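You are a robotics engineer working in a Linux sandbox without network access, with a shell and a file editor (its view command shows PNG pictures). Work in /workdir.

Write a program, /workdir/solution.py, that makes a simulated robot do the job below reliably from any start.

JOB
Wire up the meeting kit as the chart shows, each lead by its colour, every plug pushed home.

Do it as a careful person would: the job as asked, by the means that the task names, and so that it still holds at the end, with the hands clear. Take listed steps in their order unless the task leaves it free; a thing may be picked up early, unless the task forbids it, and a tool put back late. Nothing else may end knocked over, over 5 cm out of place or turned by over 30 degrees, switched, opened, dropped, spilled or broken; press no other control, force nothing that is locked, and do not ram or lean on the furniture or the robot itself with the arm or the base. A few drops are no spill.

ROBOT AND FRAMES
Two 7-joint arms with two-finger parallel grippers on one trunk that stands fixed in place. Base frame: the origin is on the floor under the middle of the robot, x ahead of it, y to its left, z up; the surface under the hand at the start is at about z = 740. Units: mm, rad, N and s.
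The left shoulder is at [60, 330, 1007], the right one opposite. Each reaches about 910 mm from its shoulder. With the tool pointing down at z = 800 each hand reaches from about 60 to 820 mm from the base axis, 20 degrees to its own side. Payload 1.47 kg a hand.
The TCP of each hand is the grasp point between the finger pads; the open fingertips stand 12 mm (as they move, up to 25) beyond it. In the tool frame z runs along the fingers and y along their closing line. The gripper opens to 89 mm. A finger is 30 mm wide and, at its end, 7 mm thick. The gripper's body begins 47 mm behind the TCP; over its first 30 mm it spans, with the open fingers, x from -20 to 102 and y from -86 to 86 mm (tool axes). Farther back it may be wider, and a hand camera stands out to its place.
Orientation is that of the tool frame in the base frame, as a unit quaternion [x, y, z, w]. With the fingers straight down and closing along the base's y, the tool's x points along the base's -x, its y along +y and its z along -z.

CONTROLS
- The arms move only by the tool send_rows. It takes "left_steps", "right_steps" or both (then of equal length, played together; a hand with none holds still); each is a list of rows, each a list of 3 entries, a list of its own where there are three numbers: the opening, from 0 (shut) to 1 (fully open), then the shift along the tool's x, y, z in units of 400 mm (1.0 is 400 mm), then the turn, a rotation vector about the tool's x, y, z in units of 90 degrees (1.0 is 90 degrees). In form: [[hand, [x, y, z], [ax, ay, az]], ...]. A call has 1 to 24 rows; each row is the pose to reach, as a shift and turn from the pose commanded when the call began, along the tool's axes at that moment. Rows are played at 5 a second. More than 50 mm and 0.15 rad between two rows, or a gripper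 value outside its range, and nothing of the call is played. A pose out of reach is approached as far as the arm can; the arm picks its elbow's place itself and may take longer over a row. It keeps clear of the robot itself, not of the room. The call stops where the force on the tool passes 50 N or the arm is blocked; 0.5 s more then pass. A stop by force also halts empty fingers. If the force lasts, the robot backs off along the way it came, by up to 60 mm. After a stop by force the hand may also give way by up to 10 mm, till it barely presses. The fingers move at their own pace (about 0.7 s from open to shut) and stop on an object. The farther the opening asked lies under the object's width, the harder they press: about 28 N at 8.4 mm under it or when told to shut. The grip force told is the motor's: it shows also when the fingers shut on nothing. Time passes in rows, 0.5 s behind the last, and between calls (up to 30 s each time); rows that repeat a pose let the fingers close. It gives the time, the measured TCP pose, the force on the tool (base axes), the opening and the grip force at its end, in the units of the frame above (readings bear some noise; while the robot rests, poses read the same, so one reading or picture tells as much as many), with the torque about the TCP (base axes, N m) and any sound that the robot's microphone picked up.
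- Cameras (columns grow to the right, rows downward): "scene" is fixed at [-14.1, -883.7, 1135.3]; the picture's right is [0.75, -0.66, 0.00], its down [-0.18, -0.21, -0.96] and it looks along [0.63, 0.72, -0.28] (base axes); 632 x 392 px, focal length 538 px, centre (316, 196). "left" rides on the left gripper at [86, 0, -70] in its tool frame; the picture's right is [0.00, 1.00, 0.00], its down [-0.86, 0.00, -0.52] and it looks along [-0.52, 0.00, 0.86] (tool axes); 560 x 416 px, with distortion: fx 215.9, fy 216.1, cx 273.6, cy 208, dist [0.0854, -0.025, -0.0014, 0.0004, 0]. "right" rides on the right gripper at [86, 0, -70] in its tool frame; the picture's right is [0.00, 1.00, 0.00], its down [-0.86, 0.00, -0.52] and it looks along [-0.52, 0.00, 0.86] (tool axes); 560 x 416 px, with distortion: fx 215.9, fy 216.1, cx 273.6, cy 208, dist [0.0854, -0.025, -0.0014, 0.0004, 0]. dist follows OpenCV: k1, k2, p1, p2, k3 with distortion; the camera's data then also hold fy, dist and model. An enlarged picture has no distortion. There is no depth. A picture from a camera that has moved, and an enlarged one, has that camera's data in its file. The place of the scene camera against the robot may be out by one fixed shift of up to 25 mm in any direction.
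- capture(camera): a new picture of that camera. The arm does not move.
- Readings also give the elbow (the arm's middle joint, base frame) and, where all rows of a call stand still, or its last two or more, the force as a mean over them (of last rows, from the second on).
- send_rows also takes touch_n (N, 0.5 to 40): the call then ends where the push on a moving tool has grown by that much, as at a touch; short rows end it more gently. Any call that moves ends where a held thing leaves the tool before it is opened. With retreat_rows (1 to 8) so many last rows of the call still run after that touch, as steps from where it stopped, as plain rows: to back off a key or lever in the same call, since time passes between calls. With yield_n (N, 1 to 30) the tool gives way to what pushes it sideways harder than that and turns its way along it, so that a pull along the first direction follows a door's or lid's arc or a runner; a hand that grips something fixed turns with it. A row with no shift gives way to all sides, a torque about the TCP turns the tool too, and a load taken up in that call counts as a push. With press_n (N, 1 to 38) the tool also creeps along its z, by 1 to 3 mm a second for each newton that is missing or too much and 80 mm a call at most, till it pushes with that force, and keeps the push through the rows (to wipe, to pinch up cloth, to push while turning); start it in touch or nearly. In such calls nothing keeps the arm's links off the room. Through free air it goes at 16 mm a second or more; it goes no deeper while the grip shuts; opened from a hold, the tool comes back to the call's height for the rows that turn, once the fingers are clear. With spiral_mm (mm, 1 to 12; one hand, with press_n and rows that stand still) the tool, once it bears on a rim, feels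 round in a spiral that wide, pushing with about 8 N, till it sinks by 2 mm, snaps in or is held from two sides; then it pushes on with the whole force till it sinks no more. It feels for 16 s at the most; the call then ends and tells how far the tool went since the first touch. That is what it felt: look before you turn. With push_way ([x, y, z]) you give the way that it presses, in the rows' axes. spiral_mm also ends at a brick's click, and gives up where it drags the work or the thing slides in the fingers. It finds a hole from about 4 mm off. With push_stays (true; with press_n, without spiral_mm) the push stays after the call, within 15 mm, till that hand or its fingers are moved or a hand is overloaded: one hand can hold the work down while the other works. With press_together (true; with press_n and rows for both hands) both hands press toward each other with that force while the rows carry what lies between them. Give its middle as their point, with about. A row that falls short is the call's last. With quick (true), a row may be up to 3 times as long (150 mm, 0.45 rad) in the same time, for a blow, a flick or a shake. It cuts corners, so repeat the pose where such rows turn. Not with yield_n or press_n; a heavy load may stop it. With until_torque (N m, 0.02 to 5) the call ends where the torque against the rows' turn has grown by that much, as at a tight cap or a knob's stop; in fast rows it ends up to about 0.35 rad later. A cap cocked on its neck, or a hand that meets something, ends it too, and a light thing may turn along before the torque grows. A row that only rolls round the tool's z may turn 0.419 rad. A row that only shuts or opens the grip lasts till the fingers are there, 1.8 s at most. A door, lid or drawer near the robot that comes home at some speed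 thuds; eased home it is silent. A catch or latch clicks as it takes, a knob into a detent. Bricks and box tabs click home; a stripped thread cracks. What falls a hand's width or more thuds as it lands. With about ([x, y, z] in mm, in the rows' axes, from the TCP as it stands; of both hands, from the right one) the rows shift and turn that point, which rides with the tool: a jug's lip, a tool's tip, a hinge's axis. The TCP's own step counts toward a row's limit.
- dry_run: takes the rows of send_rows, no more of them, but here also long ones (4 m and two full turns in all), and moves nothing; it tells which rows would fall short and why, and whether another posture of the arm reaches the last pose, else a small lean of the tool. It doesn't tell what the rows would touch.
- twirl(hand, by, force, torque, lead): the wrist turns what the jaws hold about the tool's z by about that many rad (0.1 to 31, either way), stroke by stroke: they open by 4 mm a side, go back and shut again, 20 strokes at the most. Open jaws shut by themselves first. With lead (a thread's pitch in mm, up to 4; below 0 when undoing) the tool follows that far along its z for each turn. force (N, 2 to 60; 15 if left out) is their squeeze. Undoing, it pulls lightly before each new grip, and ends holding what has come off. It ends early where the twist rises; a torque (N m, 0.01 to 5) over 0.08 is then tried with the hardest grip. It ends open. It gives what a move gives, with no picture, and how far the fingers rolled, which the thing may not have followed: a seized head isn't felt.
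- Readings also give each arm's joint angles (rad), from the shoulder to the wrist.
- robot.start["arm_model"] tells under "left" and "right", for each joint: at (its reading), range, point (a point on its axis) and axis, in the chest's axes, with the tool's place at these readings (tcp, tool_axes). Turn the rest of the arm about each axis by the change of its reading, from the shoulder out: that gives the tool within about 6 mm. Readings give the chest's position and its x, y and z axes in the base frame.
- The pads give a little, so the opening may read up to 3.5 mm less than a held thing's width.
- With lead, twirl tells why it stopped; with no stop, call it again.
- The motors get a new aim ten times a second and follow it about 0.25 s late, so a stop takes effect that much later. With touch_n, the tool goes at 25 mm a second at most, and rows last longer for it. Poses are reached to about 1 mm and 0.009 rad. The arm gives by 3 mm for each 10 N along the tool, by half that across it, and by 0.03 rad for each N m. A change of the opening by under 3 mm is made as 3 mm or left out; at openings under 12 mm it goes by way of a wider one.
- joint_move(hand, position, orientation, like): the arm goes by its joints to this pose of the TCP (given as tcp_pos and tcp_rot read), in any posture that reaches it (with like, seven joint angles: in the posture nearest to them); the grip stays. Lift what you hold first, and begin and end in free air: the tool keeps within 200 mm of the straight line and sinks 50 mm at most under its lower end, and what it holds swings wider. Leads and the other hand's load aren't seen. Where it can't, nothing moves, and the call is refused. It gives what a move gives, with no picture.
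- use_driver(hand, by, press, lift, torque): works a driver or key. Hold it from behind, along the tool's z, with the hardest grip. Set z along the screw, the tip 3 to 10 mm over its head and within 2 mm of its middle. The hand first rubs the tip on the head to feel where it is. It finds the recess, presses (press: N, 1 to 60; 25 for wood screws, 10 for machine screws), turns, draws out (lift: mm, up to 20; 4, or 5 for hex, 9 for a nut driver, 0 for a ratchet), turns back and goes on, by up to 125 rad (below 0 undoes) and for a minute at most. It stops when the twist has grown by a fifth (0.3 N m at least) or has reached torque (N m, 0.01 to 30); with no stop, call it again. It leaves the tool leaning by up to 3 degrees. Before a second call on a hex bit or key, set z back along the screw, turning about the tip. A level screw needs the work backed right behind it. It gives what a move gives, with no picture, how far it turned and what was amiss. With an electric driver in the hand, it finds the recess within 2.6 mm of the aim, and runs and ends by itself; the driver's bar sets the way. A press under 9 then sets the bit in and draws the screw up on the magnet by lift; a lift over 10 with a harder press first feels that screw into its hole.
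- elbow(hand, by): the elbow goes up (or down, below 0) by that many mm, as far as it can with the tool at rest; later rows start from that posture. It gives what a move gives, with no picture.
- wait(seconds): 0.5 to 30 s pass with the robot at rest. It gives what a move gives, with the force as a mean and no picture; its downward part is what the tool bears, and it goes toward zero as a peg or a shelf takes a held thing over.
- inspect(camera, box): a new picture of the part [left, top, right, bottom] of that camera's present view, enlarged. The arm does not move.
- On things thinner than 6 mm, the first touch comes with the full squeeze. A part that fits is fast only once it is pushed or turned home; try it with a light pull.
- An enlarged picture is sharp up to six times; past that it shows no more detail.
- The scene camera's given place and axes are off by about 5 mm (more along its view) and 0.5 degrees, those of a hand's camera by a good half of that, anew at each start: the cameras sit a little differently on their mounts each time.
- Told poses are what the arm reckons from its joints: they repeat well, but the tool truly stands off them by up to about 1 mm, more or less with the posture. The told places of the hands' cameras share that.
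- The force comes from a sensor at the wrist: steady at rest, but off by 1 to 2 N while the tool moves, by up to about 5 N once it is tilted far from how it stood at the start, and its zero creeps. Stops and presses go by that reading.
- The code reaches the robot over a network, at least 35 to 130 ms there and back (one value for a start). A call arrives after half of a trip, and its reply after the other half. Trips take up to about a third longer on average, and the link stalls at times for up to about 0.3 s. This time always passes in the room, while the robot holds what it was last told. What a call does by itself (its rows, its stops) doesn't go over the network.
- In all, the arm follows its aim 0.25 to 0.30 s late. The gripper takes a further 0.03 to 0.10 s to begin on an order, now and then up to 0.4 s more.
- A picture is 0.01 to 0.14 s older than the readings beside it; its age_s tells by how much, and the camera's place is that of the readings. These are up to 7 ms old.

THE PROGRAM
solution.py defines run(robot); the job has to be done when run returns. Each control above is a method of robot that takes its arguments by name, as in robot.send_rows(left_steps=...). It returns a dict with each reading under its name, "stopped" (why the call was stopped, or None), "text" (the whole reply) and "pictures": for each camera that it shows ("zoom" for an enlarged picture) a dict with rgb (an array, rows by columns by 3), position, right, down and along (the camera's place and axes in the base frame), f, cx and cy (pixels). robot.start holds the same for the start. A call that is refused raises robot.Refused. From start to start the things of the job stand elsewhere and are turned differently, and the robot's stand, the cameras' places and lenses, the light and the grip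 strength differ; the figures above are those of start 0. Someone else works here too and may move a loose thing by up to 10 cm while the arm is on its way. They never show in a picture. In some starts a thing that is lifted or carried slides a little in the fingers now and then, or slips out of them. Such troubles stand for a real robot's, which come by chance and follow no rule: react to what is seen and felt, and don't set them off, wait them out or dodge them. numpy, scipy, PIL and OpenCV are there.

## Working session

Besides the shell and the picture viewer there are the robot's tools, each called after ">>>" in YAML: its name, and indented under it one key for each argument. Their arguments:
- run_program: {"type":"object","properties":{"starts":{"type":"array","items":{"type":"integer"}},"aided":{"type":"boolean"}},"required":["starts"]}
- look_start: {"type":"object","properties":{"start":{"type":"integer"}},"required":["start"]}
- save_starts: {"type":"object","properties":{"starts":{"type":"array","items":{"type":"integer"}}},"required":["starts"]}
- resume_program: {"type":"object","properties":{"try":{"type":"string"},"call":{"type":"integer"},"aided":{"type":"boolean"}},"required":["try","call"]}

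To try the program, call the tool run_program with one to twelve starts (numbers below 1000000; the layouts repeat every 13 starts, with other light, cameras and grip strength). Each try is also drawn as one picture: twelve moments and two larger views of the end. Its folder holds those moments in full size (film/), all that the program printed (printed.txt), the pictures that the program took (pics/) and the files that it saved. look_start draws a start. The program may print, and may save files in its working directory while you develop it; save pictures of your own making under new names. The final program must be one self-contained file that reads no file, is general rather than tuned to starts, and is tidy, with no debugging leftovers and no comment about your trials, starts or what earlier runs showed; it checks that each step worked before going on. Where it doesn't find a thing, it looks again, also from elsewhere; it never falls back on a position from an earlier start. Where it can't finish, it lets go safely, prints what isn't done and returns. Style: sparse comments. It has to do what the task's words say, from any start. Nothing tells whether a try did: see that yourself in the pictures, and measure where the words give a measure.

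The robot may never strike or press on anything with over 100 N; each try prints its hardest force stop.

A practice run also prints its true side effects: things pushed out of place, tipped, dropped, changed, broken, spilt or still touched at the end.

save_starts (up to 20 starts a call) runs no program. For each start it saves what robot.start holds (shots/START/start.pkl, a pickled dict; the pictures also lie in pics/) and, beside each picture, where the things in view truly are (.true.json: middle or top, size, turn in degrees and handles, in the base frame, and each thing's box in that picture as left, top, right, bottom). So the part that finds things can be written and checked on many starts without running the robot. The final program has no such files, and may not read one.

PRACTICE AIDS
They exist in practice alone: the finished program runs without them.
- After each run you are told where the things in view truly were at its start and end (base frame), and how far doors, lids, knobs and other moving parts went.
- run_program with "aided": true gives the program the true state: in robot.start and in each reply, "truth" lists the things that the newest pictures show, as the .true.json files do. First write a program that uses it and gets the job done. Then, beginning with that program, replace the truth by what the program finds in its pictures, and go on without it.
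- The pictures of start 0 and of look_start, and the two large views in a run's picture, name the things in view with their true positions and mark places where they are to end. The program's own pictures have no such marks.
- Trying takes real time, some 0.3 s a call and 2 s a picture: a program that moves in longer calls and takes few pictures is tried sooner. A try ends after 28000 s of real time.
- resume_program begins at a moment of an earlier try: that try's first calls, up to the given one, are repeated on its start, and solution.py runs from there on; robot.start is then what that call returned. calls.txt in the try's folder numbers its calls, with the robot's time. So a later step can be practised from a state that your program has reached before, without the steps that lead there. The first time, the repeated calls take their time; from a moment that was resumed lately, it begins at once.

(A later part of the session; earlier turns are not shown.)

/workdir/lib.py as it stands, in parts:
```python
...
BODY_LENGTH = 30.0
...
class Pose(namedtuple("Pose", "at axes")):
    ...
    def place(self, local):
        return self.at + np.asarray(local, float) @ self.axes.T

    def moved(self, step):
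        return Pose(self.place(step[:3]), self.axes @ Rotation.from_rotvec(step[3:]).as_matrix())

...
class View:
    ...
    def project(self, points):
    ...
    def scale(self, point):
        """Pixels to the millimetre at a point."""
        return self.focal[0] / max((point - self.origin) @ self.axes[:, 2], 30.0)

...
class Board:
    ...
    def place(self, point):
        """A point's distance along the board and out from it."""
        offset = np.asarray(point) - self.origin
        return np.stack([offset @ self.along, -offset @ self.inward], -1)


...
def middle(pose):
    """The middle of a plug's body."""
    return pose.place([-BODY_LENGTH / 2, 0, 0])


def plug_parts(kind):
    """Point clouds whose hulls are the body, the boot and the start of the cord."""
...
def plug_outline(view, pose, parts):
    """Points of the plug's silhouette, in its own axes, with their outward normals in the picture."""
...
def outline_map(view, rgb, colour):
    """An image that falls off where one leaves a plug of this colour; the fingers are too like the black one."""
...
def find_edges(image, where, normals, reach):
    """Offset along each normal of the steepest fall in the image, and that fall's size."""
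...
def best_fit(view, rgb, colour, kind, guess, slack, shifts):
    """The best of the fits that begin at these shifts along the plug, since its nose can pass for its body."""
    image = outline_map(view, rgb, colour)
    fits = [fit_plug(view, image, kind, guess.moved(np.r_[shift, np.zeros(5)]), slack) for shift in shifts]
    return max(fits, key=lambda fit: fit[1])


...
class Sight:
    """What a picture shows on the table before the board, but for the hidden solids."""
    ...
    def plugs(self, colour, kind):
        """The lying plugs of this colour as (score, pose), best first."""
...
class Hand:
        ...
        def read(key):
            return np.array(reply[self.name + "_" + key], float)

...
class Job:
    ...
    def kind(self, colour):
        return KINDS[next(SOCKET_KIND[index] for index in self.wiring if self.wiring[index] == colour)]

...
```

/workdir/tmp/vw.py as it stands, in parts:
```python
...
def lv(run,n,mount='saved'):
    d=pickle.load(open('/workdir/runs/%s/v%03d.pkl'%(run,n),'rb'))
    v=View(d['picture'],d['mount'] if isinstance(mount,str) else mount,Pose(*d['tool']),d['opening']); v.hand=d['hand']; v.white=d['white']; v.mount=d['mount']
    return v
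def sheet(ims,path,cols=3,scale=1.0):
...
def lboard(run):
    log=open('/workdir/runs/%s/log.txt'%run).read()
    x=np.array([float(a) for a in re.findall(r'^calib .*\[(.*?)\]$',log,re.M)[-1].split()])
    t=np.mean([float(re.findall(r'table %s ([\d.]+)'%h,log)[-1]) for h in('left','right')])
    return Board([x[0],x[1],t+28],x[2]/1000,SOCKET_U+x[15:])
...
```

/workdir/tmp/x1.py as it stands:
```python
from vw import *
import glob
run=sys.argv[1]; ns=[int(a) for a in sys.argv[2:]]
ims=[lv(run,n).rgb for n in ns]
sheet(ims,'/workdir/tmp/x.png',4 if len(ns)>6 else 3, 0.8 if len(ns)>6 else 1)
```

```bash
cd /workdir; bash tmp/sm.sh 016_start9 016_start17 016_start18 016_start20 016_start19
```

```text
## 016_start9
 board [648. 452. 768.] 0.0 0.718 STOP touch left 736.354 STOP touch left 736.454 table left 736.404 STOP touch right 739.854 STOP touch right 739.646 table right 739.75 calib 37 0.124 chartOK
  81.6 red 0 L p14 c1.18/1.0 g0 w-0.3 h2.05/0.61 h0.46/0.8 o(0.43,-0.21,0.90) <snap -11.8>
 126.5 green 7 L p19 c1.21/0.77 g0 w0.0 h1.68/0.78 h0.11/0.8 o(0.,-0.77,0.91) <snap -12.1>
 165.8 orange 9 R p24 c1.25/0.98 g0 w0.3 h-2.43/0.61 h0.26/0.56 o(-0.18,-0.75,0.95) <snap -15.4>
 198.3 black 8 R p29 c1.22/0.83 g0 w-0.3 h-2.54/0.25 h1.53/0.15 o(-0.15,-0.54,0.95) <snap -12.7>
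 235.0 black 10 R p34 c1.25/0.81 g0 w0.3 h-1.91/0.34 h1.55/0.17 o(-0.4,-0.55,0.95) <snap -12.6>
 267.8 orange 11 R p39 c1.25/0.93 g0 w0.3 h-1.99/0.67 h0.52/0.58 o(-0.25,-0.48,0.96) <snap -14.9>
 301.9 green 12 R p44 c1.24/1.0 g0 w0.0 h-2.57/0.73 h0.85/0.73 o(-0.39,-0.29,0.91) <snap -9.6>
 336.3 yellow 1 L p49 c1.21/0.99 g0 w-0.2 h2.33/0.88 h0.6/0.90 o(0.13,0.43,0.92) <snap -13.>
 381.1 yellow 2 L p54 c1.24/1.0 g0 w0.2 h2.64/0.93 h-0.81/0.91 o(1.13,0.83,0.92) <snap -10.8>
 429.1 blue 3 L p59 c1.24/0.89 g5 STOP SETBACK
 445.7 blue 3 L p62 c1.24/0.89 g7 STOP SETBACK
 456.9 blue 3 L p65 c1.25/0.88 g3 STOP SETBACK
 467.9 blue 3 L p68 c1.25/0.91 gS slide [15.29 -5.13  0.  ] STOP STOP SETBACK
 481.8 blue 3 L p71 c1.23/0.93 g0 STOP SETBACK
 501.0 blue 3 L p74 c1.22/0.99 g1 STOP SETBACK
 523.2 blue 3 L p77 c1.22/0.94 g2 STOP SETBACK
 545.2 blue 3 L p80 c1.22/0.94 g8 STOP SETBACK
 567.6 blue 3 L p83 c1.22/0.93 g5 STOP w-0.2 set down 14.8 SETBACK
 601.2 blue 5 L p86 c1.15/0.97 gS slide [ 7.71 19.81  0.  ] STOP SETBACK
 616.4 red 6 L p89 c1.18/1.0 g0 w-0.3 h1.54/0.74 h0.32/0.79 o(-0.59,-0.09,0.90) <snap -7.9>
 648.0 blue 5 L p94 c1.21/1.0 g5 w-0.2 set down 14.8 SETBACK
 669.9 blue 5 L p97 c1.15/1.0 g0 w-0.2 h1.36/0.83 h0.83/0.97 o(0.13,-0.1,0.94) <snap -29.4>
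 709.3 blue 3 L p102 c1.12/0.97 g0 STOP w0.2 h2.34/0.81 h-0.21/0.86 o(1.21,1.1,0.94) <snap -26.2>
 v0:0.89/1.0 v1:0.67/0.96 v2:0.51/0.96 v3:0.87/0.97 v5:-0.01/1.0 v6:-0.03/1.0 v7:-0.14/0.96 v8:0.72/0.46 v9:-0.21/0.99 v10:0.33/0.45 v11:0.29/0.99 v12:-0.06/0.87 end 778.5
## 016_start17
 board [652. 356. 768.] 0.0 0.727 STOP touch left 740.154 STOP touch left 740.249 table left 740.201 STOP touch right 740.754 STOP touch right 740.749 table right 740.751 calib 34 0.165 chartOK
  71.6 yellow 1 L p14 c1.25/1.0 g0 w-0.3 h0.71/0.76 h-0.39/0.78 o(-1.12,0.29,0.92) <snap -11.7>
 107.2 yellow 2 L p19 c1.20/1.0 g0 w-0.3 h0.88/0.68 h-0.11/0.72 o(-0.85,0.37,0.93) <snap -9.4>
 142.5 blue 3 L p24 c1.17/1.0 g0 w-0.3 h0.86/0.78 h-0.29/0.72 o(-0.52,0.14,0.93) <snap -9.>
 191.7 green 12 R p29 c1.21/1.0 g0 w0.0 h-0.86/0.67 h0.26/0.89 o(-1.88,-0.43,0.92) <snap -17.>
 239.6 red 0 L p34 c1.18/1.0 g0 w0.1 h0.82/0.58 h0.74/0.77 o(-1.22,0.46,0.90) <snap -8.4>
 284.3 orange 9 R p39 c1.25/0.91 g0 w-0.2 h-0.43/0.77 h0.62/0.78 o(-0.47,0.19,0.96) <snap -16.2>
 322.8 orange 11 R p44 c1.25/0.91 g0 w-0.2 h-0.46/0.66 h0.19/0.70 o(-0.04,-0.26,0.97) <snap -28.2>
 369.3 black 8 R p49 c1.15/0.99 g0 w-0.3 h-1.04/0.23 h-0.05/0.30 o(-0.26,-0.17,0.96) <snap -12.5>
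 404.1 black 10 R p54 c1.25/1.0 g0 w-0.3 h-1.3/0.23 h0.46/0.33 o(-0.41,-0.09,0.96) <snap -12.4>
 437.0 green 7 R p59 c0.99/0.78 g0 w0.0 h-0.39/0.6 STOP set down 12.0 STOP STOP <pop -0.3> SETBACK
 456.1 green 7 R p63 c1.04/0.84 g6 STOP SETBACK
 468.0 blue 5 L p66 c1.19/1.0 g0 w-0.3 h0.51/0.70 h-0.04/0.73 o(-0.29,0.18,0.94) <snap -14.7>
 505.8 red 6 L p71 c0.86/0.69 g7 w0.1 set down 13.1 SETBACK
 529.5 red 6 R p74 c0.79/0.58 g0 w0.1 h-0.51/0.57 h0.09/0.56 o(-0.6,0.25,0.90) <snap -32.6>
 572.2 green 7 R p79 c1.16/1.0 gS slide [-54.24   9.14   0.  ] STOP SETBACK
 590.2 green 7 R p82 c1.18/0.90 g5 w0.0 set down 12.0 SETBACK
 612.3 green 7 R p85 c1.16/0.88 g7 w0.0 set down 12.0 SETBACK
 633.9 green 7 R p88 c1.17/0.80 g7 w0.0 set down 12.0 SETBACK
 656.5 green 7 R p91 c1.17/0.89 g7 w0.0 set down 12.0 SETBACK
 677.9 green 7 R p94 c1.25/0.99 g0 w0.0 h-0.33/0.74 h0.41/0.84 o(-0.53,-0.01,0.91) <snap -8.3>
 v0:0.59/1.0 v1:0.85/1.0 v2:0.61/0.92 v3:-0.3/1.0 v5:-0.44/0.97 v6:-3.41/1.0 v7:0.85/1.0 v8:-1.46/0.17 v8:-1.5/0.15 v9:-0./1.0 v10:0.35/0.57 v11:-0.12/0.94 v12:-0.48/1.0
 734.5 black 8 R p112 c1.10/0.74 g3 STOP SETBACK
 749.2 black 8 R p115 c1.02/0.74 gS slide [-21.5  -17.93   0.  ] STOP SETBACK
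 767.2 black 8 R p118 c1.11/0.81 g0 STOP SETBACK
 780.0 black 8 R p121 c1.18/0.80 g4 STOP SETBACK
 794.1 black 8 R p124 c1.21/0.76 R p125 c1.24/0.85 R p126 c1.15/0.78 R p127 c1.24/0.83 gS slide [ -5.95 -14.99   0.  ] STOP SETBACK
 824.7 black 8 R p130 c1.14/0.79 R p131 c1.18/0.80 R REFUSED it found no way there; nothing moved L p132 c1.17/0.78 g3 w0.2 set down 21.2 STOP STOP SETBACK
 858.7 black 8 R p135 c1.15/0.50 gS slide [-10.67  -9.06   0.  ] STOP SETBACK
 876.1 black 8 R p138 c1.15/0.52 R p139 c1.18/0.82 g3 w0.2 set down 21.2 SETBACK
 902.8 black 8 R p142 c1.19/0.73 R p143 c1.11/0.71 R p144 c1.20/0.93 g5 w-0.3 set down 20.7 SETBACK
 933.0 black 8 R p147 c1.24/0.92 g1 w0.2 h-1.08/0.25 h0.46/0.32 o(-0.61,0.06,0.95) <snap -15.9>
 v0:0.5/1.0 v1:0.35/1.0 v2:0.39/0.89 v3:-0.12/1.0 v5:-0.44/0.95 v6:-3.95/1.0 v7:0.15/1.0 v8:-0.18/0.48 v9:0.05/0.92 v10:-0.76/0.52 v11:-1.02/1.0 v12:-0.88/0.85 end 978.3
## 016_start18
 board [603.88 306.48 768.  ] -0.012 0.662 STOP touch left 740.357 STOP touch left 740.266 table left 740.311 STOP touch right 739.249 STOP touch right 739.066 table right 739.157 calib 31 0.122 chartOK
  70.5 red 0 L p14 c1.21/0.89 g0 w0.1 h0.01/0.62 h1.01/0.82 o(-0.39,0.23,0.93) <snap -10.4>
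 110.4 green 12 R p19 c1.24/1.0 g0 w0.0 h1.15/0.82 h-0.21/0.75 o(-0.78,2.83,0.86) <snap -12.2>
 158.0 yellow 1 L p24 c1.25/1.0 g0 w-0.3 h0.13/0.78 h0.08/0.81 o(0.01,0.7,0.94) <snap -8.8>
 198.2 yellow 2 L p29 c1.24/1.0 g0 w0.2 h0.27/0.74 h0.33/0.86 o(-0.11,0.32,0.94) <snap -10.9>
 237.2 orange 11 R p34 c1.25/0.93 g1 w0.3 h2.55/0.99 h0.32/1.0 o(0.,0.,0.0) SPIRAL STOP set down 16.8 SETBACK
 307.1 orange 11 R p39 c1.25/0.90 g0 w-0.2 h1.47/0.89 h-0.32/0.87 o(-0.63,2.6,0.93) <snap -34.7>
 357.7 blue 5 L p44 c1.15/1.0 g0 w-0.3 h0.35/0.76 h0.58/0.86 o(1.08,2.16,0.90) <snap -13.8>
 395.6 black 8 R p49 c1.23/0.97 g0 w0.1 h1.26/0.38 h-0.44/0.33 o(0.27,1.07,0.94) <snap -7.4>
 433.5 black 10 R p54 c1.25/0.90 g0 w-0.2 h1.86/0.35 h-0.14/0.32 o(0.47,1.67,0.92) <snap -8.3>
 467.4 red 6 R p59 c1.18/0.80 g0 w-0.2 h1.22/0.84 h-0.3/0.87 o(-0.07,-0.4,0.91) <snap -17.3>
 505.2 blue 3 L p64 c1.12/0.98 gS slide [16.12  0.08  0.  ] STOP STOP SETBACK
 519.2 blue 3 L p67 c1.12/0.98 g7 w0.2 set down 15.2 SETBACK
 544.0 blue 3 L p70 c1.14/1.0 g0 w-0.3 h-0.23/0.8 h0.68/0.84 o(0.06,1.79,0.92) <snap -27.8>
 584.7 orange 9 R p75 c1.24/0.96 g8 STOP w-13.8 set down 3.2 STOP SETBACK
 606.4 green 7 R p78 c1.25/1.0 g1 w0.0 h1.78/0.82 h0.09/0.81 o(0.31,0.72,0.91) <snap -17.5>
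 643.8 orange 9 R p83 c1.25/0.88 g0 w0.3 h2.37/0.82 h0.1/0.85 o(0.47,0.79,0.94) <snap -8.7>
 v0:-0.36/1.0 v1:-0.15/0.96 v2:0.31/0.77 v3:1.66/1.0 v5:0.01/0.99 v6:-0.53/1.0 v7:-0.35/0.99 v8:-0.86/0.54 v9:-0.24/0.96 v10:1.07/0.23 v10:0.31/0.50 v11:2.95/0.96 v12:2.69/1.0 end 696.0
## 016_start20
 board [700. 304. 768.] 0.0 0.805 STOP touch left 740.343 STOP touch left 740.343 table left 740.343 STOP touch right 739.76 STOP touch right 739.643 table right 739.701 calib 39 0.1 chartOK
  74.4 yellow 1 L p14 c1.25/1.0 g0 w-0.2 h-0.99/0.74 h0.75/0.68 o(-0.,-0.21,0.91) <snap -13.9>
 111.8 yellow 2 L p19 c1.24/0.90 g0 w0.1 h-0.69/0.76 h0.29/0.62 o(-0.06,-0.27,0.93) <snap -14.2>
 151.1 green 12 R p24 c1.14/0.72 g0 w-0.1 h0.5/0.75 h0.06/0.71 o(-0.45,-0.4,0.90) <snap -16.4>
 192.4 blue 3 L p29 c1.16/1.0 g0 w-0.2 h-0.96/0.67 h0.56/0.73 o(-0.08,-0.2,0.93) <snap -15.3>
 233.7 red 0 L p34 c1.14/0.68 g0 w0.3 h-0.86/0.54 h0.39/0.66 o(0.31,-0.69,0.93) <snap -12.4>
 272.3 orange 9 R p39 c1.25/0.78 g0 w-0.2 h-0.01/0.74 h0.69/0.75 o(0.35,0.,0.96) <snap -9.5>
 309.9 black 8 R p44 c1.24/0.80 g0 w0.2 h0.67/0.37 h0.39/0.32 o(0.44,0.27,0.94) <snap -10.6>
 347.5 black 10 R p49 c1.25/0.83 g0 w-0.1 h0.11/0.24 h0.71/0.32 o(0.14,0.1,0.94) <snap -9.7>
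 378.1 orange 11 R p54 c1.25/0.88 g1 w-0.2 h0.67/0.75 h0.72/0.75 o(-0.43,0.25,0.95) <snap -10.7>
 413.4 green 7 R p59 c1.21/0.67 g0 STOP SETBACK
 426.3 green 7 R p62 c1.18/0.68 g1 STOP SETBACK
 437.9 green 7 R p65 c1.21/0.89 g2 w-0.1 h0.48/0.73 STOP set down 11.9 SETBACK
 462.7 green 7 R p69 c1.21/0.80 g0 w-0.1 h1.04/0.75 h0.14/0.8 o(0.32,-0.28,0.89) <snap -8.1>
 496.0 blue 5 L p74 c1.16/1.0 g0 w-0.2 h-0.9/0.67 h0.8/0.77 o(-0.42,-0.02,0.92) <snap -18.5>
 539.3 red 6 R p79 c1.2/0.64 gS slide [-10.92 -18.24   0.  ] STOP SETBACK
 553.6 red 6 R p82 c1.2/0.59 g1 w0.3 h1.42/0.79 h0.64/0.67 o(0.18,-0.01,0.84) <snap -18.2>
 v0:-0.32/0.98 v1:-0.23/0.96 v2:0.42/0.91 v3:-0.91/1.0 v5:0.58/1.0 v6:0.18/1.0 v7:-0.06/0.93 v8:-0.37/0.45 v9:0.4/0.97 v10:0.99/0.55 v11:0.32/0.82 v12:-0.13/0.90 end 606.0
## 016_start19
 board [648. 306. 768.] 0.0 0.774 STOP touch left 740.454 STOP touch left 740.354 table left 740.404 STOP touch right 739.646 STOP touch right 739.554 table right 739.6 calib 37 0.158 chartOK
  73.5 green 12 R p14 c1.19/0.93 g0 w0.1 h1.26/0.8 h0.62/0.83 o(0.3,0.99,0.89) <snap -17.3>
 122.1 orange 9 R p19 c1.23/0.89 g0 w-0.3 h0.93/0.77 h0.25/0.72 o(0.36,0.57,0.95) <snap -9.4>
 154.9 blue 5 L p24 c1.13/1.0 g0 w-0.1 h-0.96/0.70 h-0.06/0.74 o(0.19,0.5,0.93) <snap -9.1>
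 192.6 red 6 R p29 c1.22/0.82 g0 w0.3 h0.69/0.72 h0.51/0.78 o(0.43,0.26,0.90) <snap -9.>
 227.7 yellow 1 L p34 c1.23/0.94 g0 w-0.1 h-0.85/0.74 h0.3/0.60 o(-0.35,0.01,0.94) <snap -9.3>
 271.5 blue 3 L p39 c1.22/1.0 g6 w-7.2 set down 7.8 SETBACK
 295.8 black 8 R p42 c1.25/0.83 g0 w-0.2 h1.14/0.33 h0.29/0.31 o(0.69,0.31,0.92) <snap -13.3>
 333.0 black 10 R p47 c1.24/0.97 g0 w-0.2 h0.84/0.32 h0.52/0.31 o(0.7,0.81,0.92) <snap -8.8>
 366.0 blue 3 L p52 c1.17/1.0 g0 w-0.1 h-0.44/0.70 h-0.67/0.67 o(-0.38,0.11,0.94) <snap -28.1>
 407.7 orange 11 R p57 c1.23/0.91 g5 w0.1 set down 17.1 SETBACK
 432.6 orange 11 R p60 c1.25/0.90 g0 w-0.3 h1.38/0.98 h0.47/1.0 o(-1.03,1.06,0.93) <snap -16.7>
 478.6 green 7 R p65 c1.22/0.83 g0 w0.1 h0.77/0.68 h0.36/0.83 o(0.49,0.31,0.90) <snap -10.7>
 513.1 yellow 2 L p70 c1.18/0.97 g5 w0.2 set down 15.2 SETBACK
 544.5 yellow 2 L p73 c1.25/0.96 g0 w0.2 h-0.07/0.77 h0.2/0.75 o(-0.07,0.25,0.92) <snap -9.4>
 581.3 red 0 L p78 c1.19/0.89 g0 w0.3 h-0.33/0.8 h0.03/0.81 o(0.01,-0.24,0.92) <snap -8.>
 v0:0.02/1.0 v1:-0.55/0.96 v2:0.03/0.98 v3:0.4/0.98 v5:0.28/1.0 v6:-0.22/0.99 v7:-0.13/0.98 v8:-0.32/0.63 v9:0.22/1.0 v10:1.9/0.58 v11:1.12/0.82 v12:0.72/1.0 end 645.8
```

```bash
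cd /workdir/tmp; python3 x1.py 016_start8 40 41 42 43 44 45 46 47 63 64 65 66; grep -n "close\|TAKE\|pic " ../runs/016_start8/log.txt | sed -n '/TAKE black/,+22p' | head -60
```

```text
274:=== TAKE black 8
277:   pic 42 right 654
278:close 1.25 0.673 [-0.2   0.4  -0.12] 0.067 0.014
279:close 1.25 0.785 [-29.32  -1.54  -0.18] -3.087 0.054
280:close 0.667 0.218 [-42.46  -2.05  -0.01] -3.099 0.001
281:close 0.667 0.272 [-28.29  -1.9   -0.  ] 0.025 0.001
284:   pic 43 right 649
285:close 1.165 0.778 [-27.84  -1.79  -0.2 ] 3.138 0.04
286:close 1.165 0.584 [ 1.6  -1.68 -0.13] -0.011 0.004
289:   pic 44 right 649
290:close 1.25 0.739 [ 2.95 -1.45 -0.22] -0.021 0.019
291:close 1.25 0.86 [-26.46  -0.86  -0.22] 3.133 0.044
292:close 0.669 0.171 [-45.66   8.3   -0.04] 2.78 -0.002
293:close 0.669 0.237 [-13.77  -1.46  -0.07] -0.07 0.002
296:   pic 45 right 649
297:close 1.179 0.804 [-26.17  -0.92  -0.23] -3.134 0.05
298:close 1.179 0.655 [ 3.13 -0.39 -0.18] 0.019 0.017
313:   pic 46 left 216
314:   pic 47 right 216
317:=== TAKE blue 5
320:   pic 48 left 649
321:close 1.221 1.0 [-0.59 -3.12 -0.18] -0.042 0.009
322:close 1.221 0.858 [-30.41  -1.84  -0.1 ] 3.099 0.021
428:=== TAKE black 8
431:   pic 63 right 649
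432:close 1.25 0.696 [ 3.39 -0.66 -0.06] 0.037 0.008
433:close 1.25 0.86 [-25.67  -1.58  -0.23] -3.124 0.056
436:   pic 64 right 649
437:close 1.214 0.898 [-25.62  -1.89  -0.18] 3.132 0.021
438:close 1.214 0.75 [ 4.31 -2.18 -0.29] -0.01 0.008
441:   pic 65 right 649
442:close 1.25 0.768 [ 3.54 -2.07 -0.21] -0.004 0.018
443:close 1.25 0.869 [-25.65  -2.1   -0.31] -3.133 0.057
446:   pic 66 right 649
447:close 1.22 0.954 [-25.63  -1.9   -0.17] -3.138 0.014
448:close 1.22 0.812 [ 4.5  -1.88 -0.33] -0.002 0.023
463:   pic 67 left 216
464:   pic 68 right 216
467:=== TAKE black 8
470:   pic 69 right 649
471:close 1.25 0.634 [ 2.99  0.55 -0.06] 0.06 -0.003
472:close 1.25 0.804 [-26.08  -1.33  -0.2 ] -3.082 0.048
475:   pic 70 right 649
476:close 1.073 0.898 [-25.96  -1.88  -0.2 ] -3.14 0.025
477:close 1.073 0.805 [ 3.88 -1.7  -0.24] 0.005 0.029
480:   pic 71 right 649
505:=== TAKE black 8
508:   pic 75 right 649
509:close 1.227 0.732 [ 3.02 -2.75 -0.18] -0.038 0.019
510:close 1.227 0.86 [-26.17  -1.74  -0.26] 3.118 0.057
511:close 0.6 0.431 [-35.43  -2.08  -0.04] -3.138 0.007
512:close 0.6 0.307 [-11.64  -1.77  -0.02] 0.022 0.003
515:   pic 76 right 649
516:close 1.152 0.757 [-23.01  -1.92  -0.18] 3.138 0.023
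517:close 1.152 0.788 [ 4.09 -1.95 -0.28] -0.001 0.026
523:   pic 77 right 764
527:   pic 78 right 764
552:   pic 79 left 216
553:   pic 80 right 216
556:=== TAKE black 10
```

View /workdir/tmp/x.png

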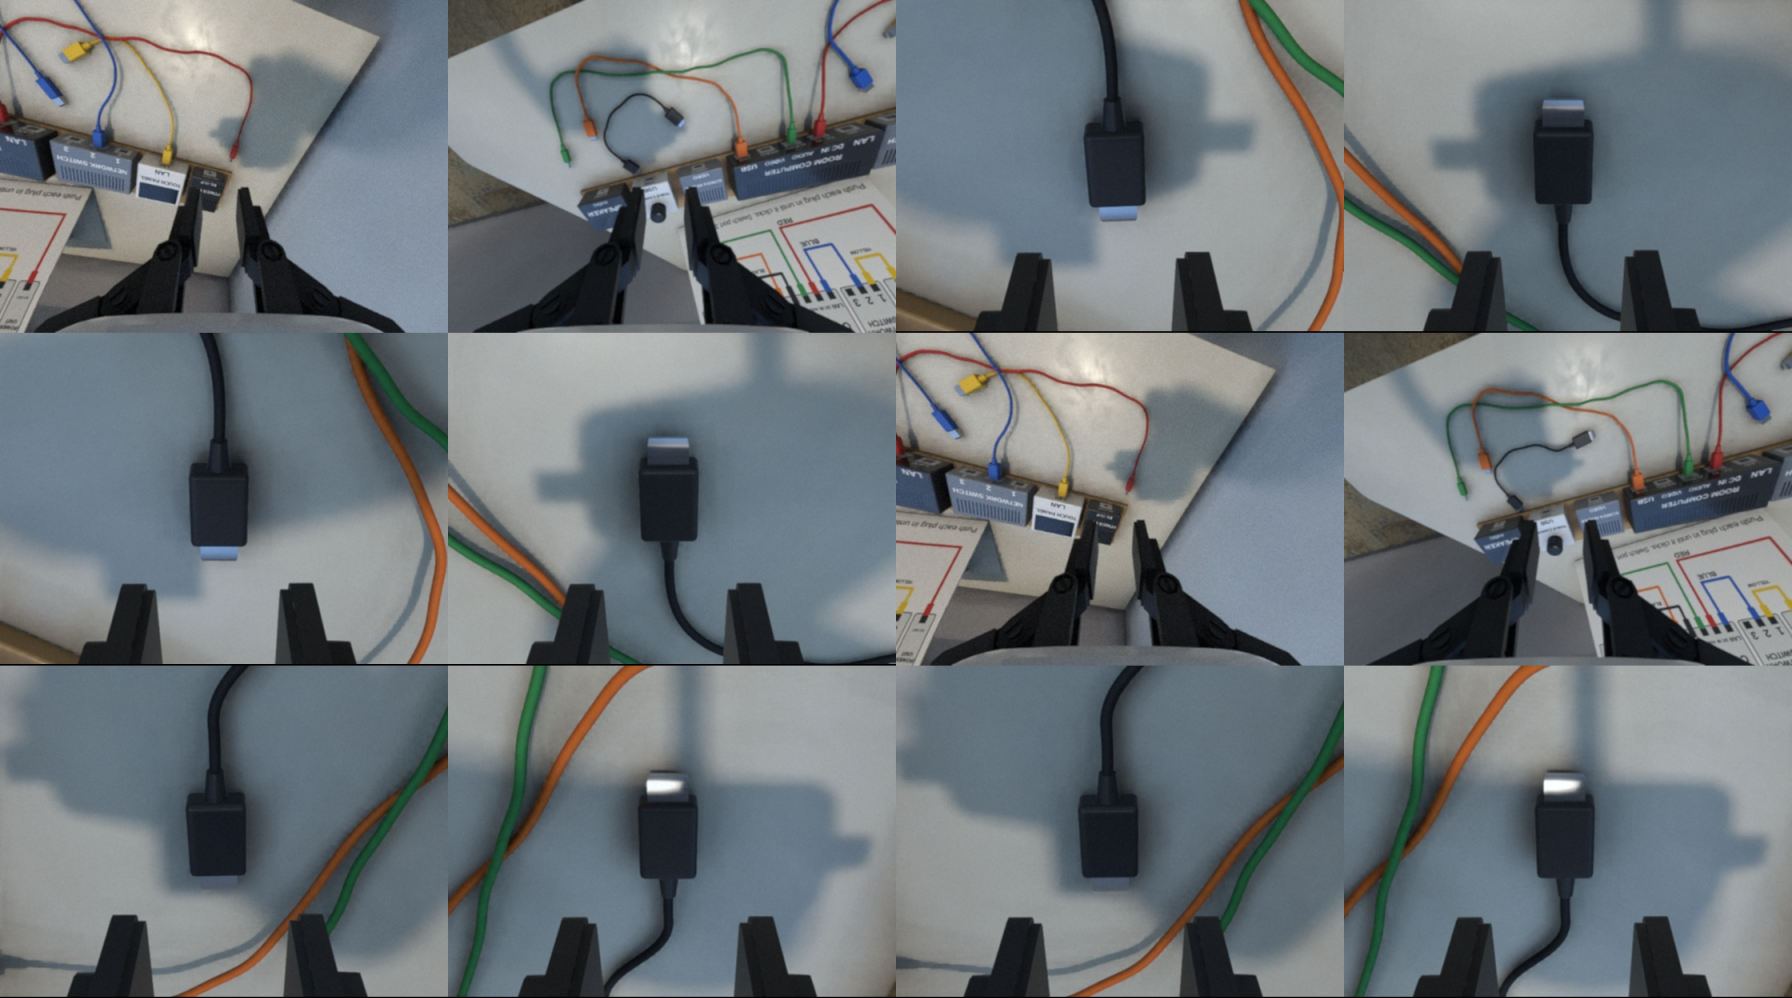

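```bash
cd /workdir/tmp; cat > x6.py <<'E'
from vw import *
import types
def mk(run):
    job=Job.__new__(Job); job.board=lboard(run)
    log=open('/workdir/runs/%s/log.txt'%run).read()
    job.wiring=eval([w for w in re.findall(r'^chart (.*)',log,re.M) if len(w)>5][-1])
    job.setbacks=Counter(); job.seated=set()
    return job
def overlay(v,pose,kind,image,im=None):
    im=cv2.resize(v.rgb,None,fx=2,fy=2,interpolation=cv2.INTER_CUBIC) if im is None else im
    pts,nor=plug_outline(v,pose,plug_parts(kind))
    w=v.project(pose.place(pts)); sc=v.scale(pose.at)
    off,fall=find_edges(image,w,nor,max(2.0,round(0.6*sc)))
    for p,o,f in zip(w,off,fall):
        ok=f>0.07 and abs(o/sc)<0.4
        cv2.circle(im,tuple((p*2+0.5).round().astype(int).tolist()),1,(0,255,0) if ok else (255,0,0),-1)
    c=(v.project(middle(pose))*2).astype(int)
    x0=int(np.clip(c[0]-220,0,im.shape[1]-440)); y0=int(np.clip(c[1]-220,0,im.shape[0]-440))
    return im[y0:y0+440,x0:x0+440]
if __name__=='__main__':
  ims=[]
  for run,n,c in (('016_start8',42,'black'),('016_start8',63,'black'),('015_start11',72,'blue'),('016_start15',68,'black')):
    job=mk(run); v=lv(run,n); kind=job.kind(c)
    S=Sight(v,v.white,job.board)
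    sc,rough=S.plugs(c,kind)[0]
    for start in (rough, rough.moved(np.array([-BODY_LENGTH, 0, 0, 0, 0, np.pi]))):
        pose, found = best_fit(v, S.rgb, c, kind, start, (3, 3, 0.4, 0.03, 0.04, 0.15),(0, -5, -10, 5))
        print(run,n,sc,found)
        ims.append(overlay(v,pose,kind,outline_map(v,S.rgb,c)))
  sheet(ims,'x.png',4)
E
python3 x6.py
```

```text
016_start8 42 1.25 0.6637168141592921
016_start8 42 1.25 0.7850467289719626
016_start8 63 1.25 0.6964285714285714
016_start8 63 1.25 0.8598130841121495
015_start11 72 0.9632245898246765 0.7547169811320755
015_start11 72 0.9632245898246765 0.8990825688073395
016_start15 68 1.205778956413269 0.5089285714285714
016_start15 68 1.205778956413269 0.4036697247706422
```

View /workdir/tmp/x.png

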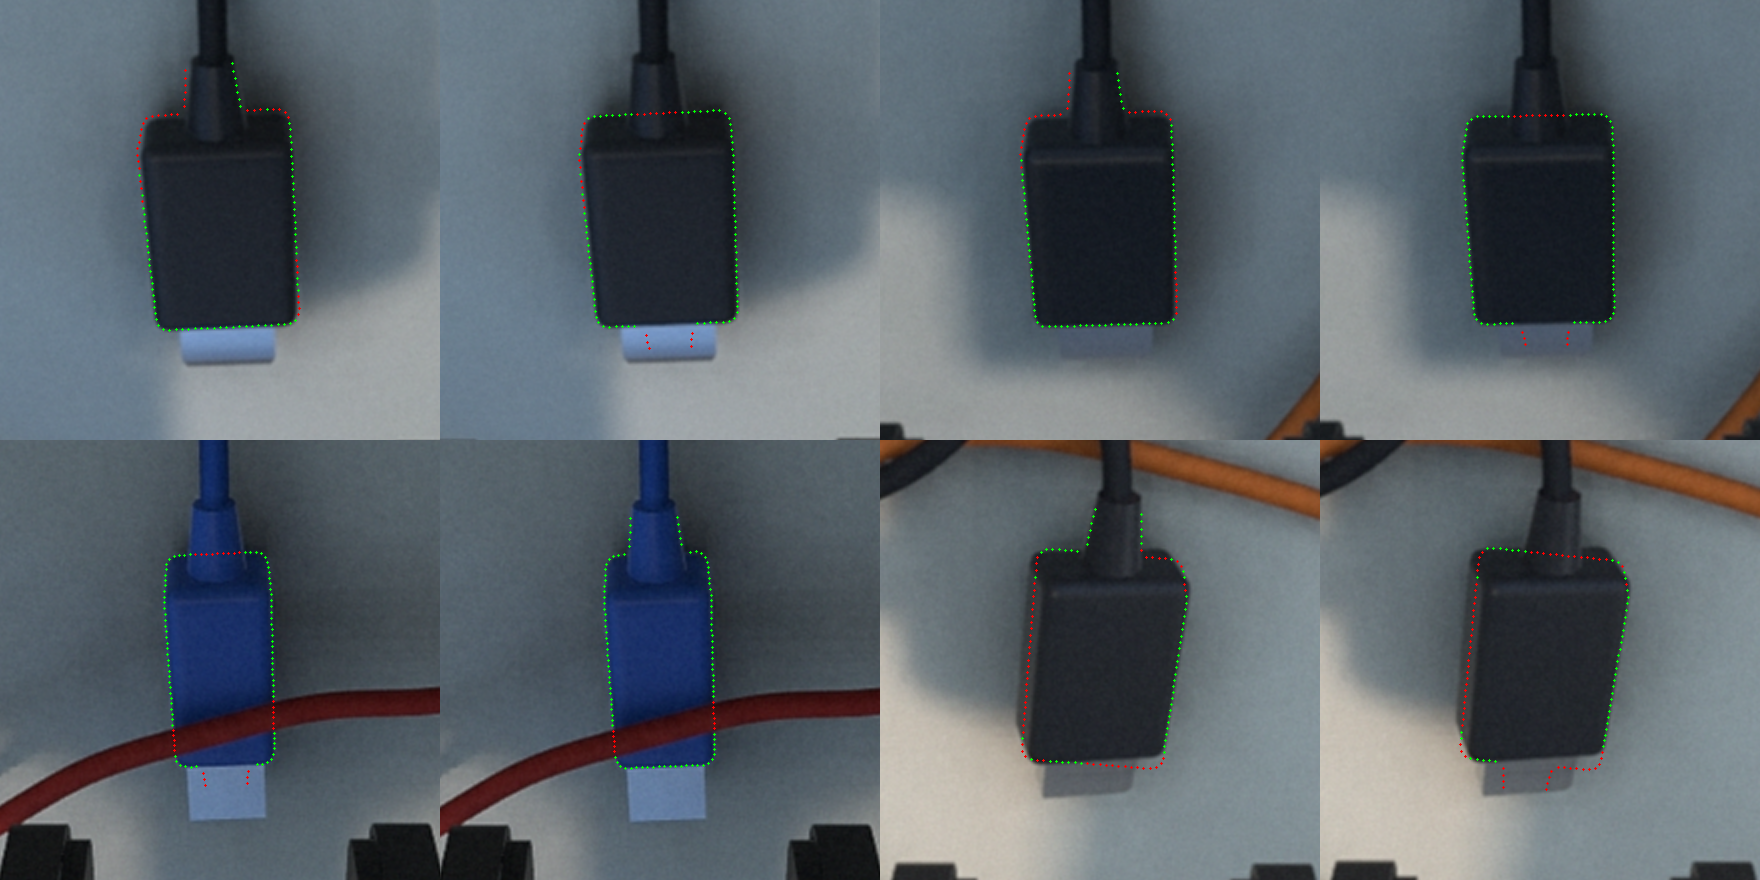

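```bash
cd /workdir/tmp; python3 x1.py 016_start15 53 57 58 59 60 67 68 80 81 82 86 87; sed -n '/pic 80 /,/pic 83 /p' ../runs/016_start15/log.txt
```

```text
   pic 80 right 649
close 1.188 0.549 [-2.01 -0.33 -0.02] 0.08 0.001
close 1.188 0.528 [-32.08  -2.74   0.04] -3.061 -0.008
grasp 0 [0.   0.3  0.6  1.3  1.1  1.4  4.55 2.   5.35 2.6 ]
   right 569.8 [ 605.6 -220.   822. ] F [ 0.1 -0.7 -0.5] o 34.8 j7 -2.854 el -339.9  
   right 574.4 [ 605.3 -219.8  766.3] F [ 0.2 -0.6 -0.2] o 34.8 j7 -2.815 el -340.0  
   right 575.6 [ 605.3 -219.8  766.5] F [ 0.1 -0.4  0.3] o 20.8 j7 -2.815 el -340.0  
width -0.2
   pic 81 right 764
in hand [-0.73  0.29 -0.  ] 0.215
   right 581.2 [ 658.  -208.5  793.9] F [ 0.2 -0.7 -0.3] o 20.8 j7 -2.759 el -331.8  
   right 582.0 [ 657.8 -208.2  789.7] F [-0.2 -0.5 -0.4] o 20.8 j7 -2.758 el -331.9  
   pic 82 right 764
in hand [ 2.94 -0.39  0.  ] 0.226
SLID
set down 20.8
   right 586.8 [ 629.2 -207.6  767.7] F [ 0.3 -0.5 -0.4] o 20.8 j7 -2.726 el -335.1  
   right 587.8 [ 629.2 -207.7  767.6] F [ 0.4 -0.5 -0.7] o 20.8 j7 -2.726 el -335.1  
   right 588.8 [ 629.2 -207.6  767.6] F [ 0.2 -0.6 -0.5] o 30.8 j7 -2.726 el -335.1  
   right 590.2 [ 628.8 -207.4  845. ] F [ 0.2 -0.6 -0.5] o 30.8 j7 -2.763 el -336.1  
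=== SETBACK black
   right 592.4 [ 590.6 -289.6  999.3] F [ 0.2 -0.5 -0.3] o 30.8 j7 -2.77 el -322.9  
   pic 83 left 216
```

View /workdir/tmp/x.png

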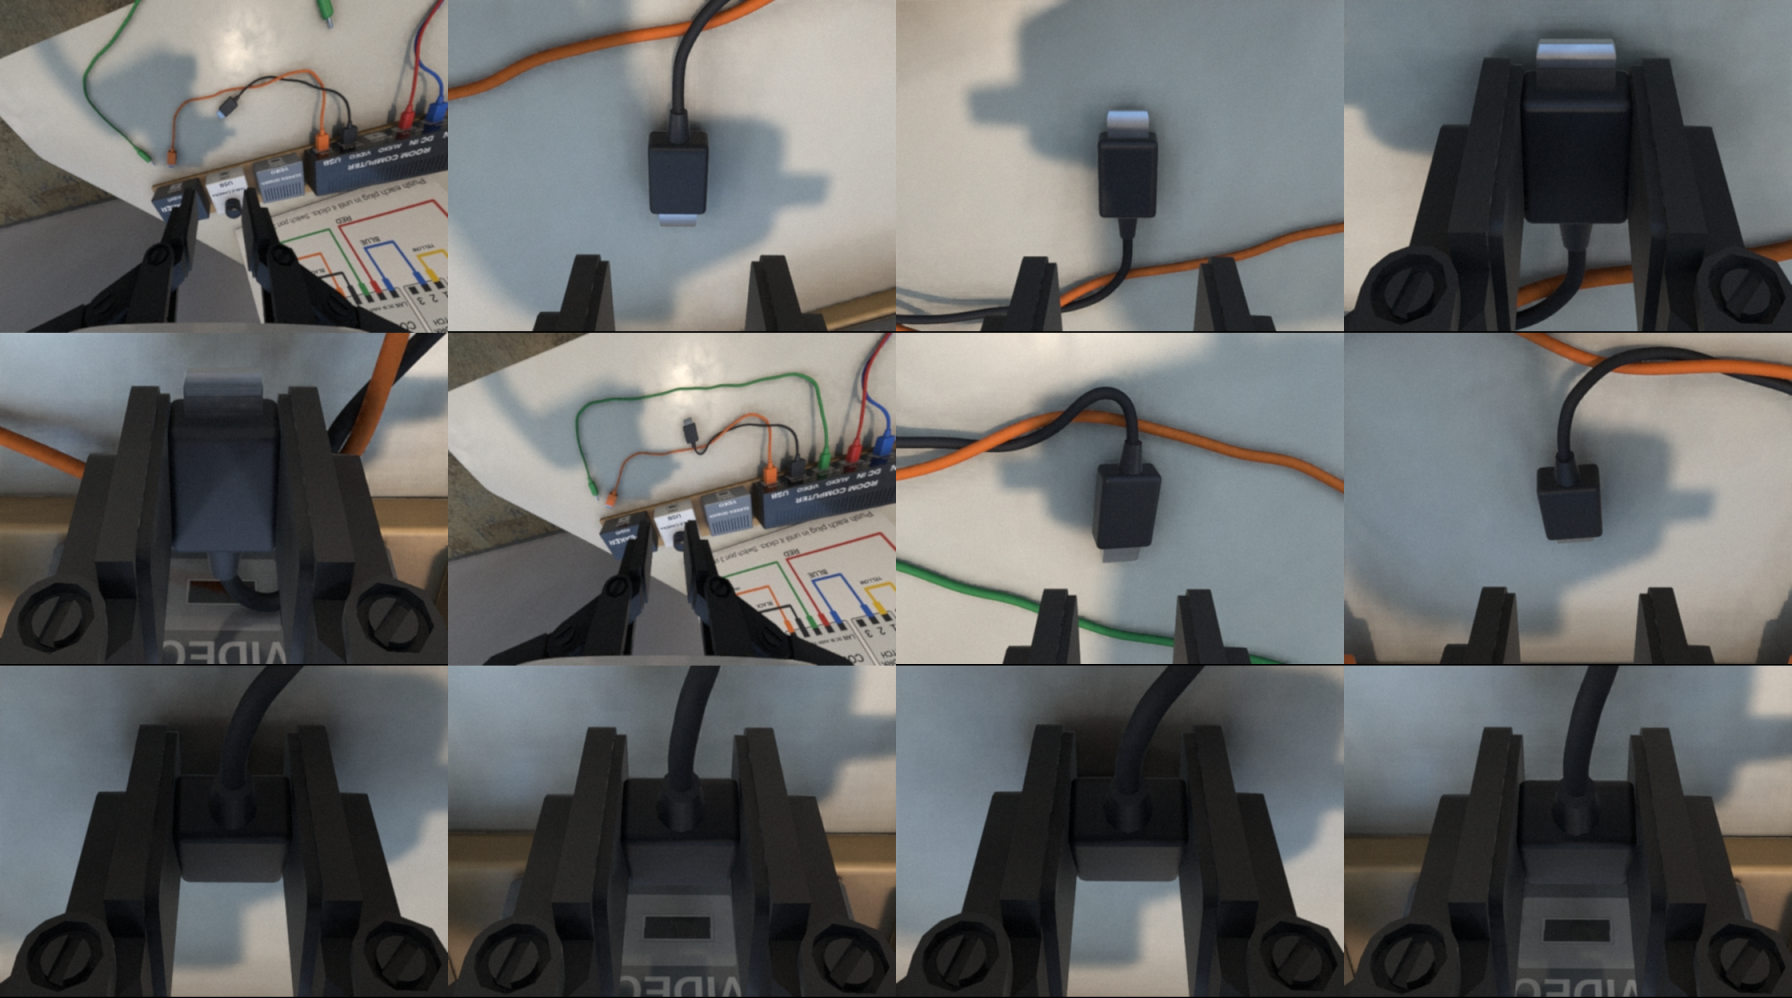

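```bash
cd /workdir/tmp; python3 x1.py 016_start4 13 38 48 58 59 60 62 73 102 103 112 147; sed -n '/pic 59 /,/pic 62 /p' ../runs/016_start4/log.txt; grep -n "^survey\|^costs\|TAKE" ../runs/016_start4/log.txt | head -33 | cut -c1-700
```

```text
   pic 59 right 654
close 0.984 0.798 [ 0.23 -1.12 -0.14] -0.001 0.007
close 0.984 0.594 [-29.78  -1.03  -0.04] 3.138 0.009
close 0.754 0.321 [-47.71   4.19  -0.01] 2.925 0.002
close 0.754 0.27 [-17.2   -1.95  -0.  ] -0.187 -0.0
   TRUTH hover green est-true [-0.45 -0.04  0.05] yaw 0.424 tilt 90 [740.0, 752.0]
grasp 0 [1.44 1.93 2.76 3.02 3.63 5.35 4.1  9.33 3.33 5.05]
   right 467.0 [582.6 -87.4 821.8] F [-0.3  0.3 -0.5] o 26.0 j7 -2.576 el -250.2  
   right 471.7 [583.3 -87.7 766.7] F [-0.3  0.5 -0.9] o 26.0 j7 -2.571 el -242.1  
   right 473.0 [583.2 -87.  767.3] F [ 0.5  2.4 -0.6] o 12.0 j7 -2.573 el -242.1  
width 0.0
   pic 60 right 764
   TRUTH held green est-true [-0.41  0.22  0.05] yaw -0.339 tilt 90 [740.0, 752.0]
in hand [ 0.01 -0.11  0.  ] 0.638
   right 475.1 [582.5 -87.5 787.7] F [-1.1  1.  -2.5] o 12.0 j7 -2.569 el -246.9  stopped in row 6 (right hand): the force on the tool changed by as much as was asked; the commanded pose now lies on the row's line, as far along as the tool got
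set down 12.0
   right 476.7 [582.4 -88.1 801.9] F [-2.8 -0.2 -0.1] o 12.0 j7 -2.566 el -249.0 heard: pop stopped in row 5 (right hand): the force on the tool changed by as much as was asked; the commanded pose now lies on the row's line, as far along as the tool got
   right 477.9 [581.2 -88.1 797.3] F [-4.  -0.7 -0.4] o 12.0 j7 -2.564 el -248.8  stopped in row 3 (right hand): the force on the tool changed by as much as was asked; the commanded pose now lies on the row's line, as far along as the tool got
   right 479.0 [581.3 -88.2 797.2] F [-6.4 -0.8  0.2] o 12.0 j7 -2.564 el -248.8  
   right 481.1 [581.2 -88.4 798.6] F [-0.8  0.1 -0.8] o 22.0 j7 -2.564 el -249.1  
   right 483.2 [583. -87. 843.] F [-0.3  0.4 -1. ] o 22.0 j7 -2.56 el -256.0  
=== SETBACK green
   right 485.3 [ 498.9 -290.2 1000.5] F [-0.7  0.2 -0.7] o 22.0 j7 -2.798 el -361.9  
   pic 61 left 216
   pic 62 right 216
59:survey 0 [('black', [699.0, 80.0], -0.39, 1.2), ('black', [567.0, 32.0], -0.39, 1.17), ('blue', [281.0, 94.0], -0.26, 1.06), ('blue', [27.0, 47.0], -0.13, 1.06), ('green', [805.0, 125.0], -0.13, 1.15), ('green', [443.0, 49.0], -0.13, 1.13), ('orange', [377.0, 160.0], 0.39, 1.22), ('orange', [639.0, 74.0], 0.26, 1.15), ('red', [333.0, 115.0], 0.0, 1.12), ('red', [-41.0, 133.0], 0.13, 0.99), ('yellow', [231.0, 57.0], 0.13, 1.12), ('yellow', [91.0, 90.0], 0.26, 1.04)]
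60:costs [2.57, 1.0, 0.19, 0.54, 0.06, 0.34, 0.37, 0.46, 0.26, 0.58, 1.43, 0.07]
61:=== TAKE green 12
100:survey 0 [('black', [699.0, 80.0], -0.39, 1.21), ('black', [567.0, 30.0], -0.39, 1.2), ('blue', [27.0, 47.0], -0.13, 1.07), ('blue', [283.0, 90.0], -0.26, 1.07), ('green', [443.0, 49.0], -0.13, 1.14), ('orange', [377.0, 160.0], 0.39, 1.22), ('orange', [639.0, 74.0], 0.26, 1.14), ('red', [333.0, 115.0], 0.0, 1.1), ('red', [-41.0, 133.0], 0.13, 1.0), ('yellow', [231.0, 57.0], 0.13, 1.12), ('yellow', [91.0, 90.0], 0.26, 1.07)]
101:costs [2.55, 1.0, 0.54, 0.19, 4.12, 0.38, 0.48, 0.26, 0.56, 1.43, 0.07]
102:=== TAKE yellow 1
138:survey 0 [('black', [567.0, 30.0], -0.39, 1.22), ('black', [699.0, 80.0], -0.39, 1.21), ('blue', [27.0, 47.0], -0.13, 1.07), ('blue', [283.0, 90.0], -0.26, 1.07), ('green', [443.0, 49.0], -0.13, 1.14), ('orange', [377.0, 160.0], 0.39, 1.22), ('orange', [639.0, 74.0], 0.26, 1.16), ('red', [333.0, 115.0], 0.0, 1.1), ('red', [-41.0, 133.0], 0.13, 0.99), ('yellow', [229.0, 55.0], -0.13, 1.13)]
139:costs [1.0, 2.54, 0.44, 0.19, 4.13, 0.38, 0.48, 0.25, 0.58, 0.03]
140:=== TAKE yellow 2
176:survey 0 [('black', [699.0, 80.0], -0.39, 1.22), ('black', [567.0, 30.0], -0.39, 1.2), ('blue', [281.0, 94.0], -0.26, 1.07), ('blue', [27.0, 47.0], -0.13, 1.06), ('green', [443.0, 49.0], -0.13, 1.14), ('orange', [377.0, 160.0], 0.39, 1.22), ('orange', [639.0, 74.0], 0.26, 1.16), ('red', [333.0, 117.0], 0.0, 1.11), ('red', [-41.0, 133.0], 0.13, 1.0)]
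177:costs [2.54, 1.0, 0.17, 0.03, 4.12, 0.38, 0.48, 0.26, 0.57]
178:=== TAKE blue 3
214:survey 0 [('black', [699.0, 80.0], -0.39, 1.22), ('black', [567.0, 30.0], -0.39, 1.21), ('blue', [270.0, 98.0], 0.65, 1.1), ('green', [443.0, 49.0], -0.13, 1.14), ('orange', [377.0, 160.0], 0.39, 1.22), ('orange', [639.0, 74.0], 0.26, 1.14), ('red', [333.0, 115.0], 0.0, 1.1), ('red', [-41.0, 133.0], 0.13, 1.01)]
215:costs [2.54, 1.0, 1.1, 4.13, 0.38, 0.48, 0.7, 0.07]
216:=== TAKE red 0
250:survey 0 [('black', [699.0, 80.0], -0.39, 1.22), ('black', [567.0, 30.0], -0.39, 1.21), ('blue', [270.0, 98.0], 0.65, 1.1), ('green', [443.0, 49.0], -0.13, 1.14), ('orange', [377.0, 160.0], 0.39, 1.22), ('orange', [639.0, 74.0], 0.26, 1.15), ('red', [333.0, 115.0], 0.0, 1.11)]
251:costs [2.54, 1.0, 1.1, 4.13, 0.38, 0.48, 1.58]
252:=== TAKE orange 9
291:survey 0 [('black', [699.0, 80.0], -0.39, 1.22), ('black', [567.0, 30.0], -0.39, 1.19), ('blue', [270.0, 98.0], 0.65, 1.08), ('green', [443.0, 49.0], -0.13, 1.14), ('orange', [641.0, 74.0], 0.26, 1.14), ('red', [333.0, 115.0], 0.0, 1.12)]
292:costs [2.54, 1.0, 1.1, 3.43, 0.96, 1.37]
293:=== TAKE orange 11
329:survey 0 [('black', [567.0, 32.0], -0.39, 1.18), ('black', [699.0, 78.0], -0.39, 1.15), ('blue', [270.0, 98.0], 0.65, 1.09), ('green', [443.0, 47.0], -0.13, 1.13), ('red', [333.0, 115.0], 0.0, 1.12)]
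330:costs [1.0, 3.14, 1.1, 2.46, 1.37]
331:=== TAKE black 8
363:survey 0 [('black', [628.0, 81.0], -0.79, 1.2), ('blue', [273.0, 95.0], 0.52, 1.05), ('green', [443.0, 49.0], -0.13, 1.1), ('red', [333.0, 115.0], 0.0, 1.12)]
364:costs [0.36, 1.07, 1.76, 1.4]
365:=== TAKE black 10
398:survey 0 [('blue', [270.0, 98.0], 0.65, 1.07), ('green', [443.0, 47.0], -0.13, 1.06), ('red', [333.0, 115.0], 0.0, 1.11)]
399:costs [1.1, 0.9, 1.37]
400:=== TAKE green 7
428:survey 0 [('blue', [270.0, 98.0], 0.65, 1.08), ('green', [441.0, 51.0], -0.13, 1.13), ('red', [333.0, 117.0], 0.0, 1.11)]
429:costs [1.1, 1.18, 0.95]
430:=== TAKE red 6
```

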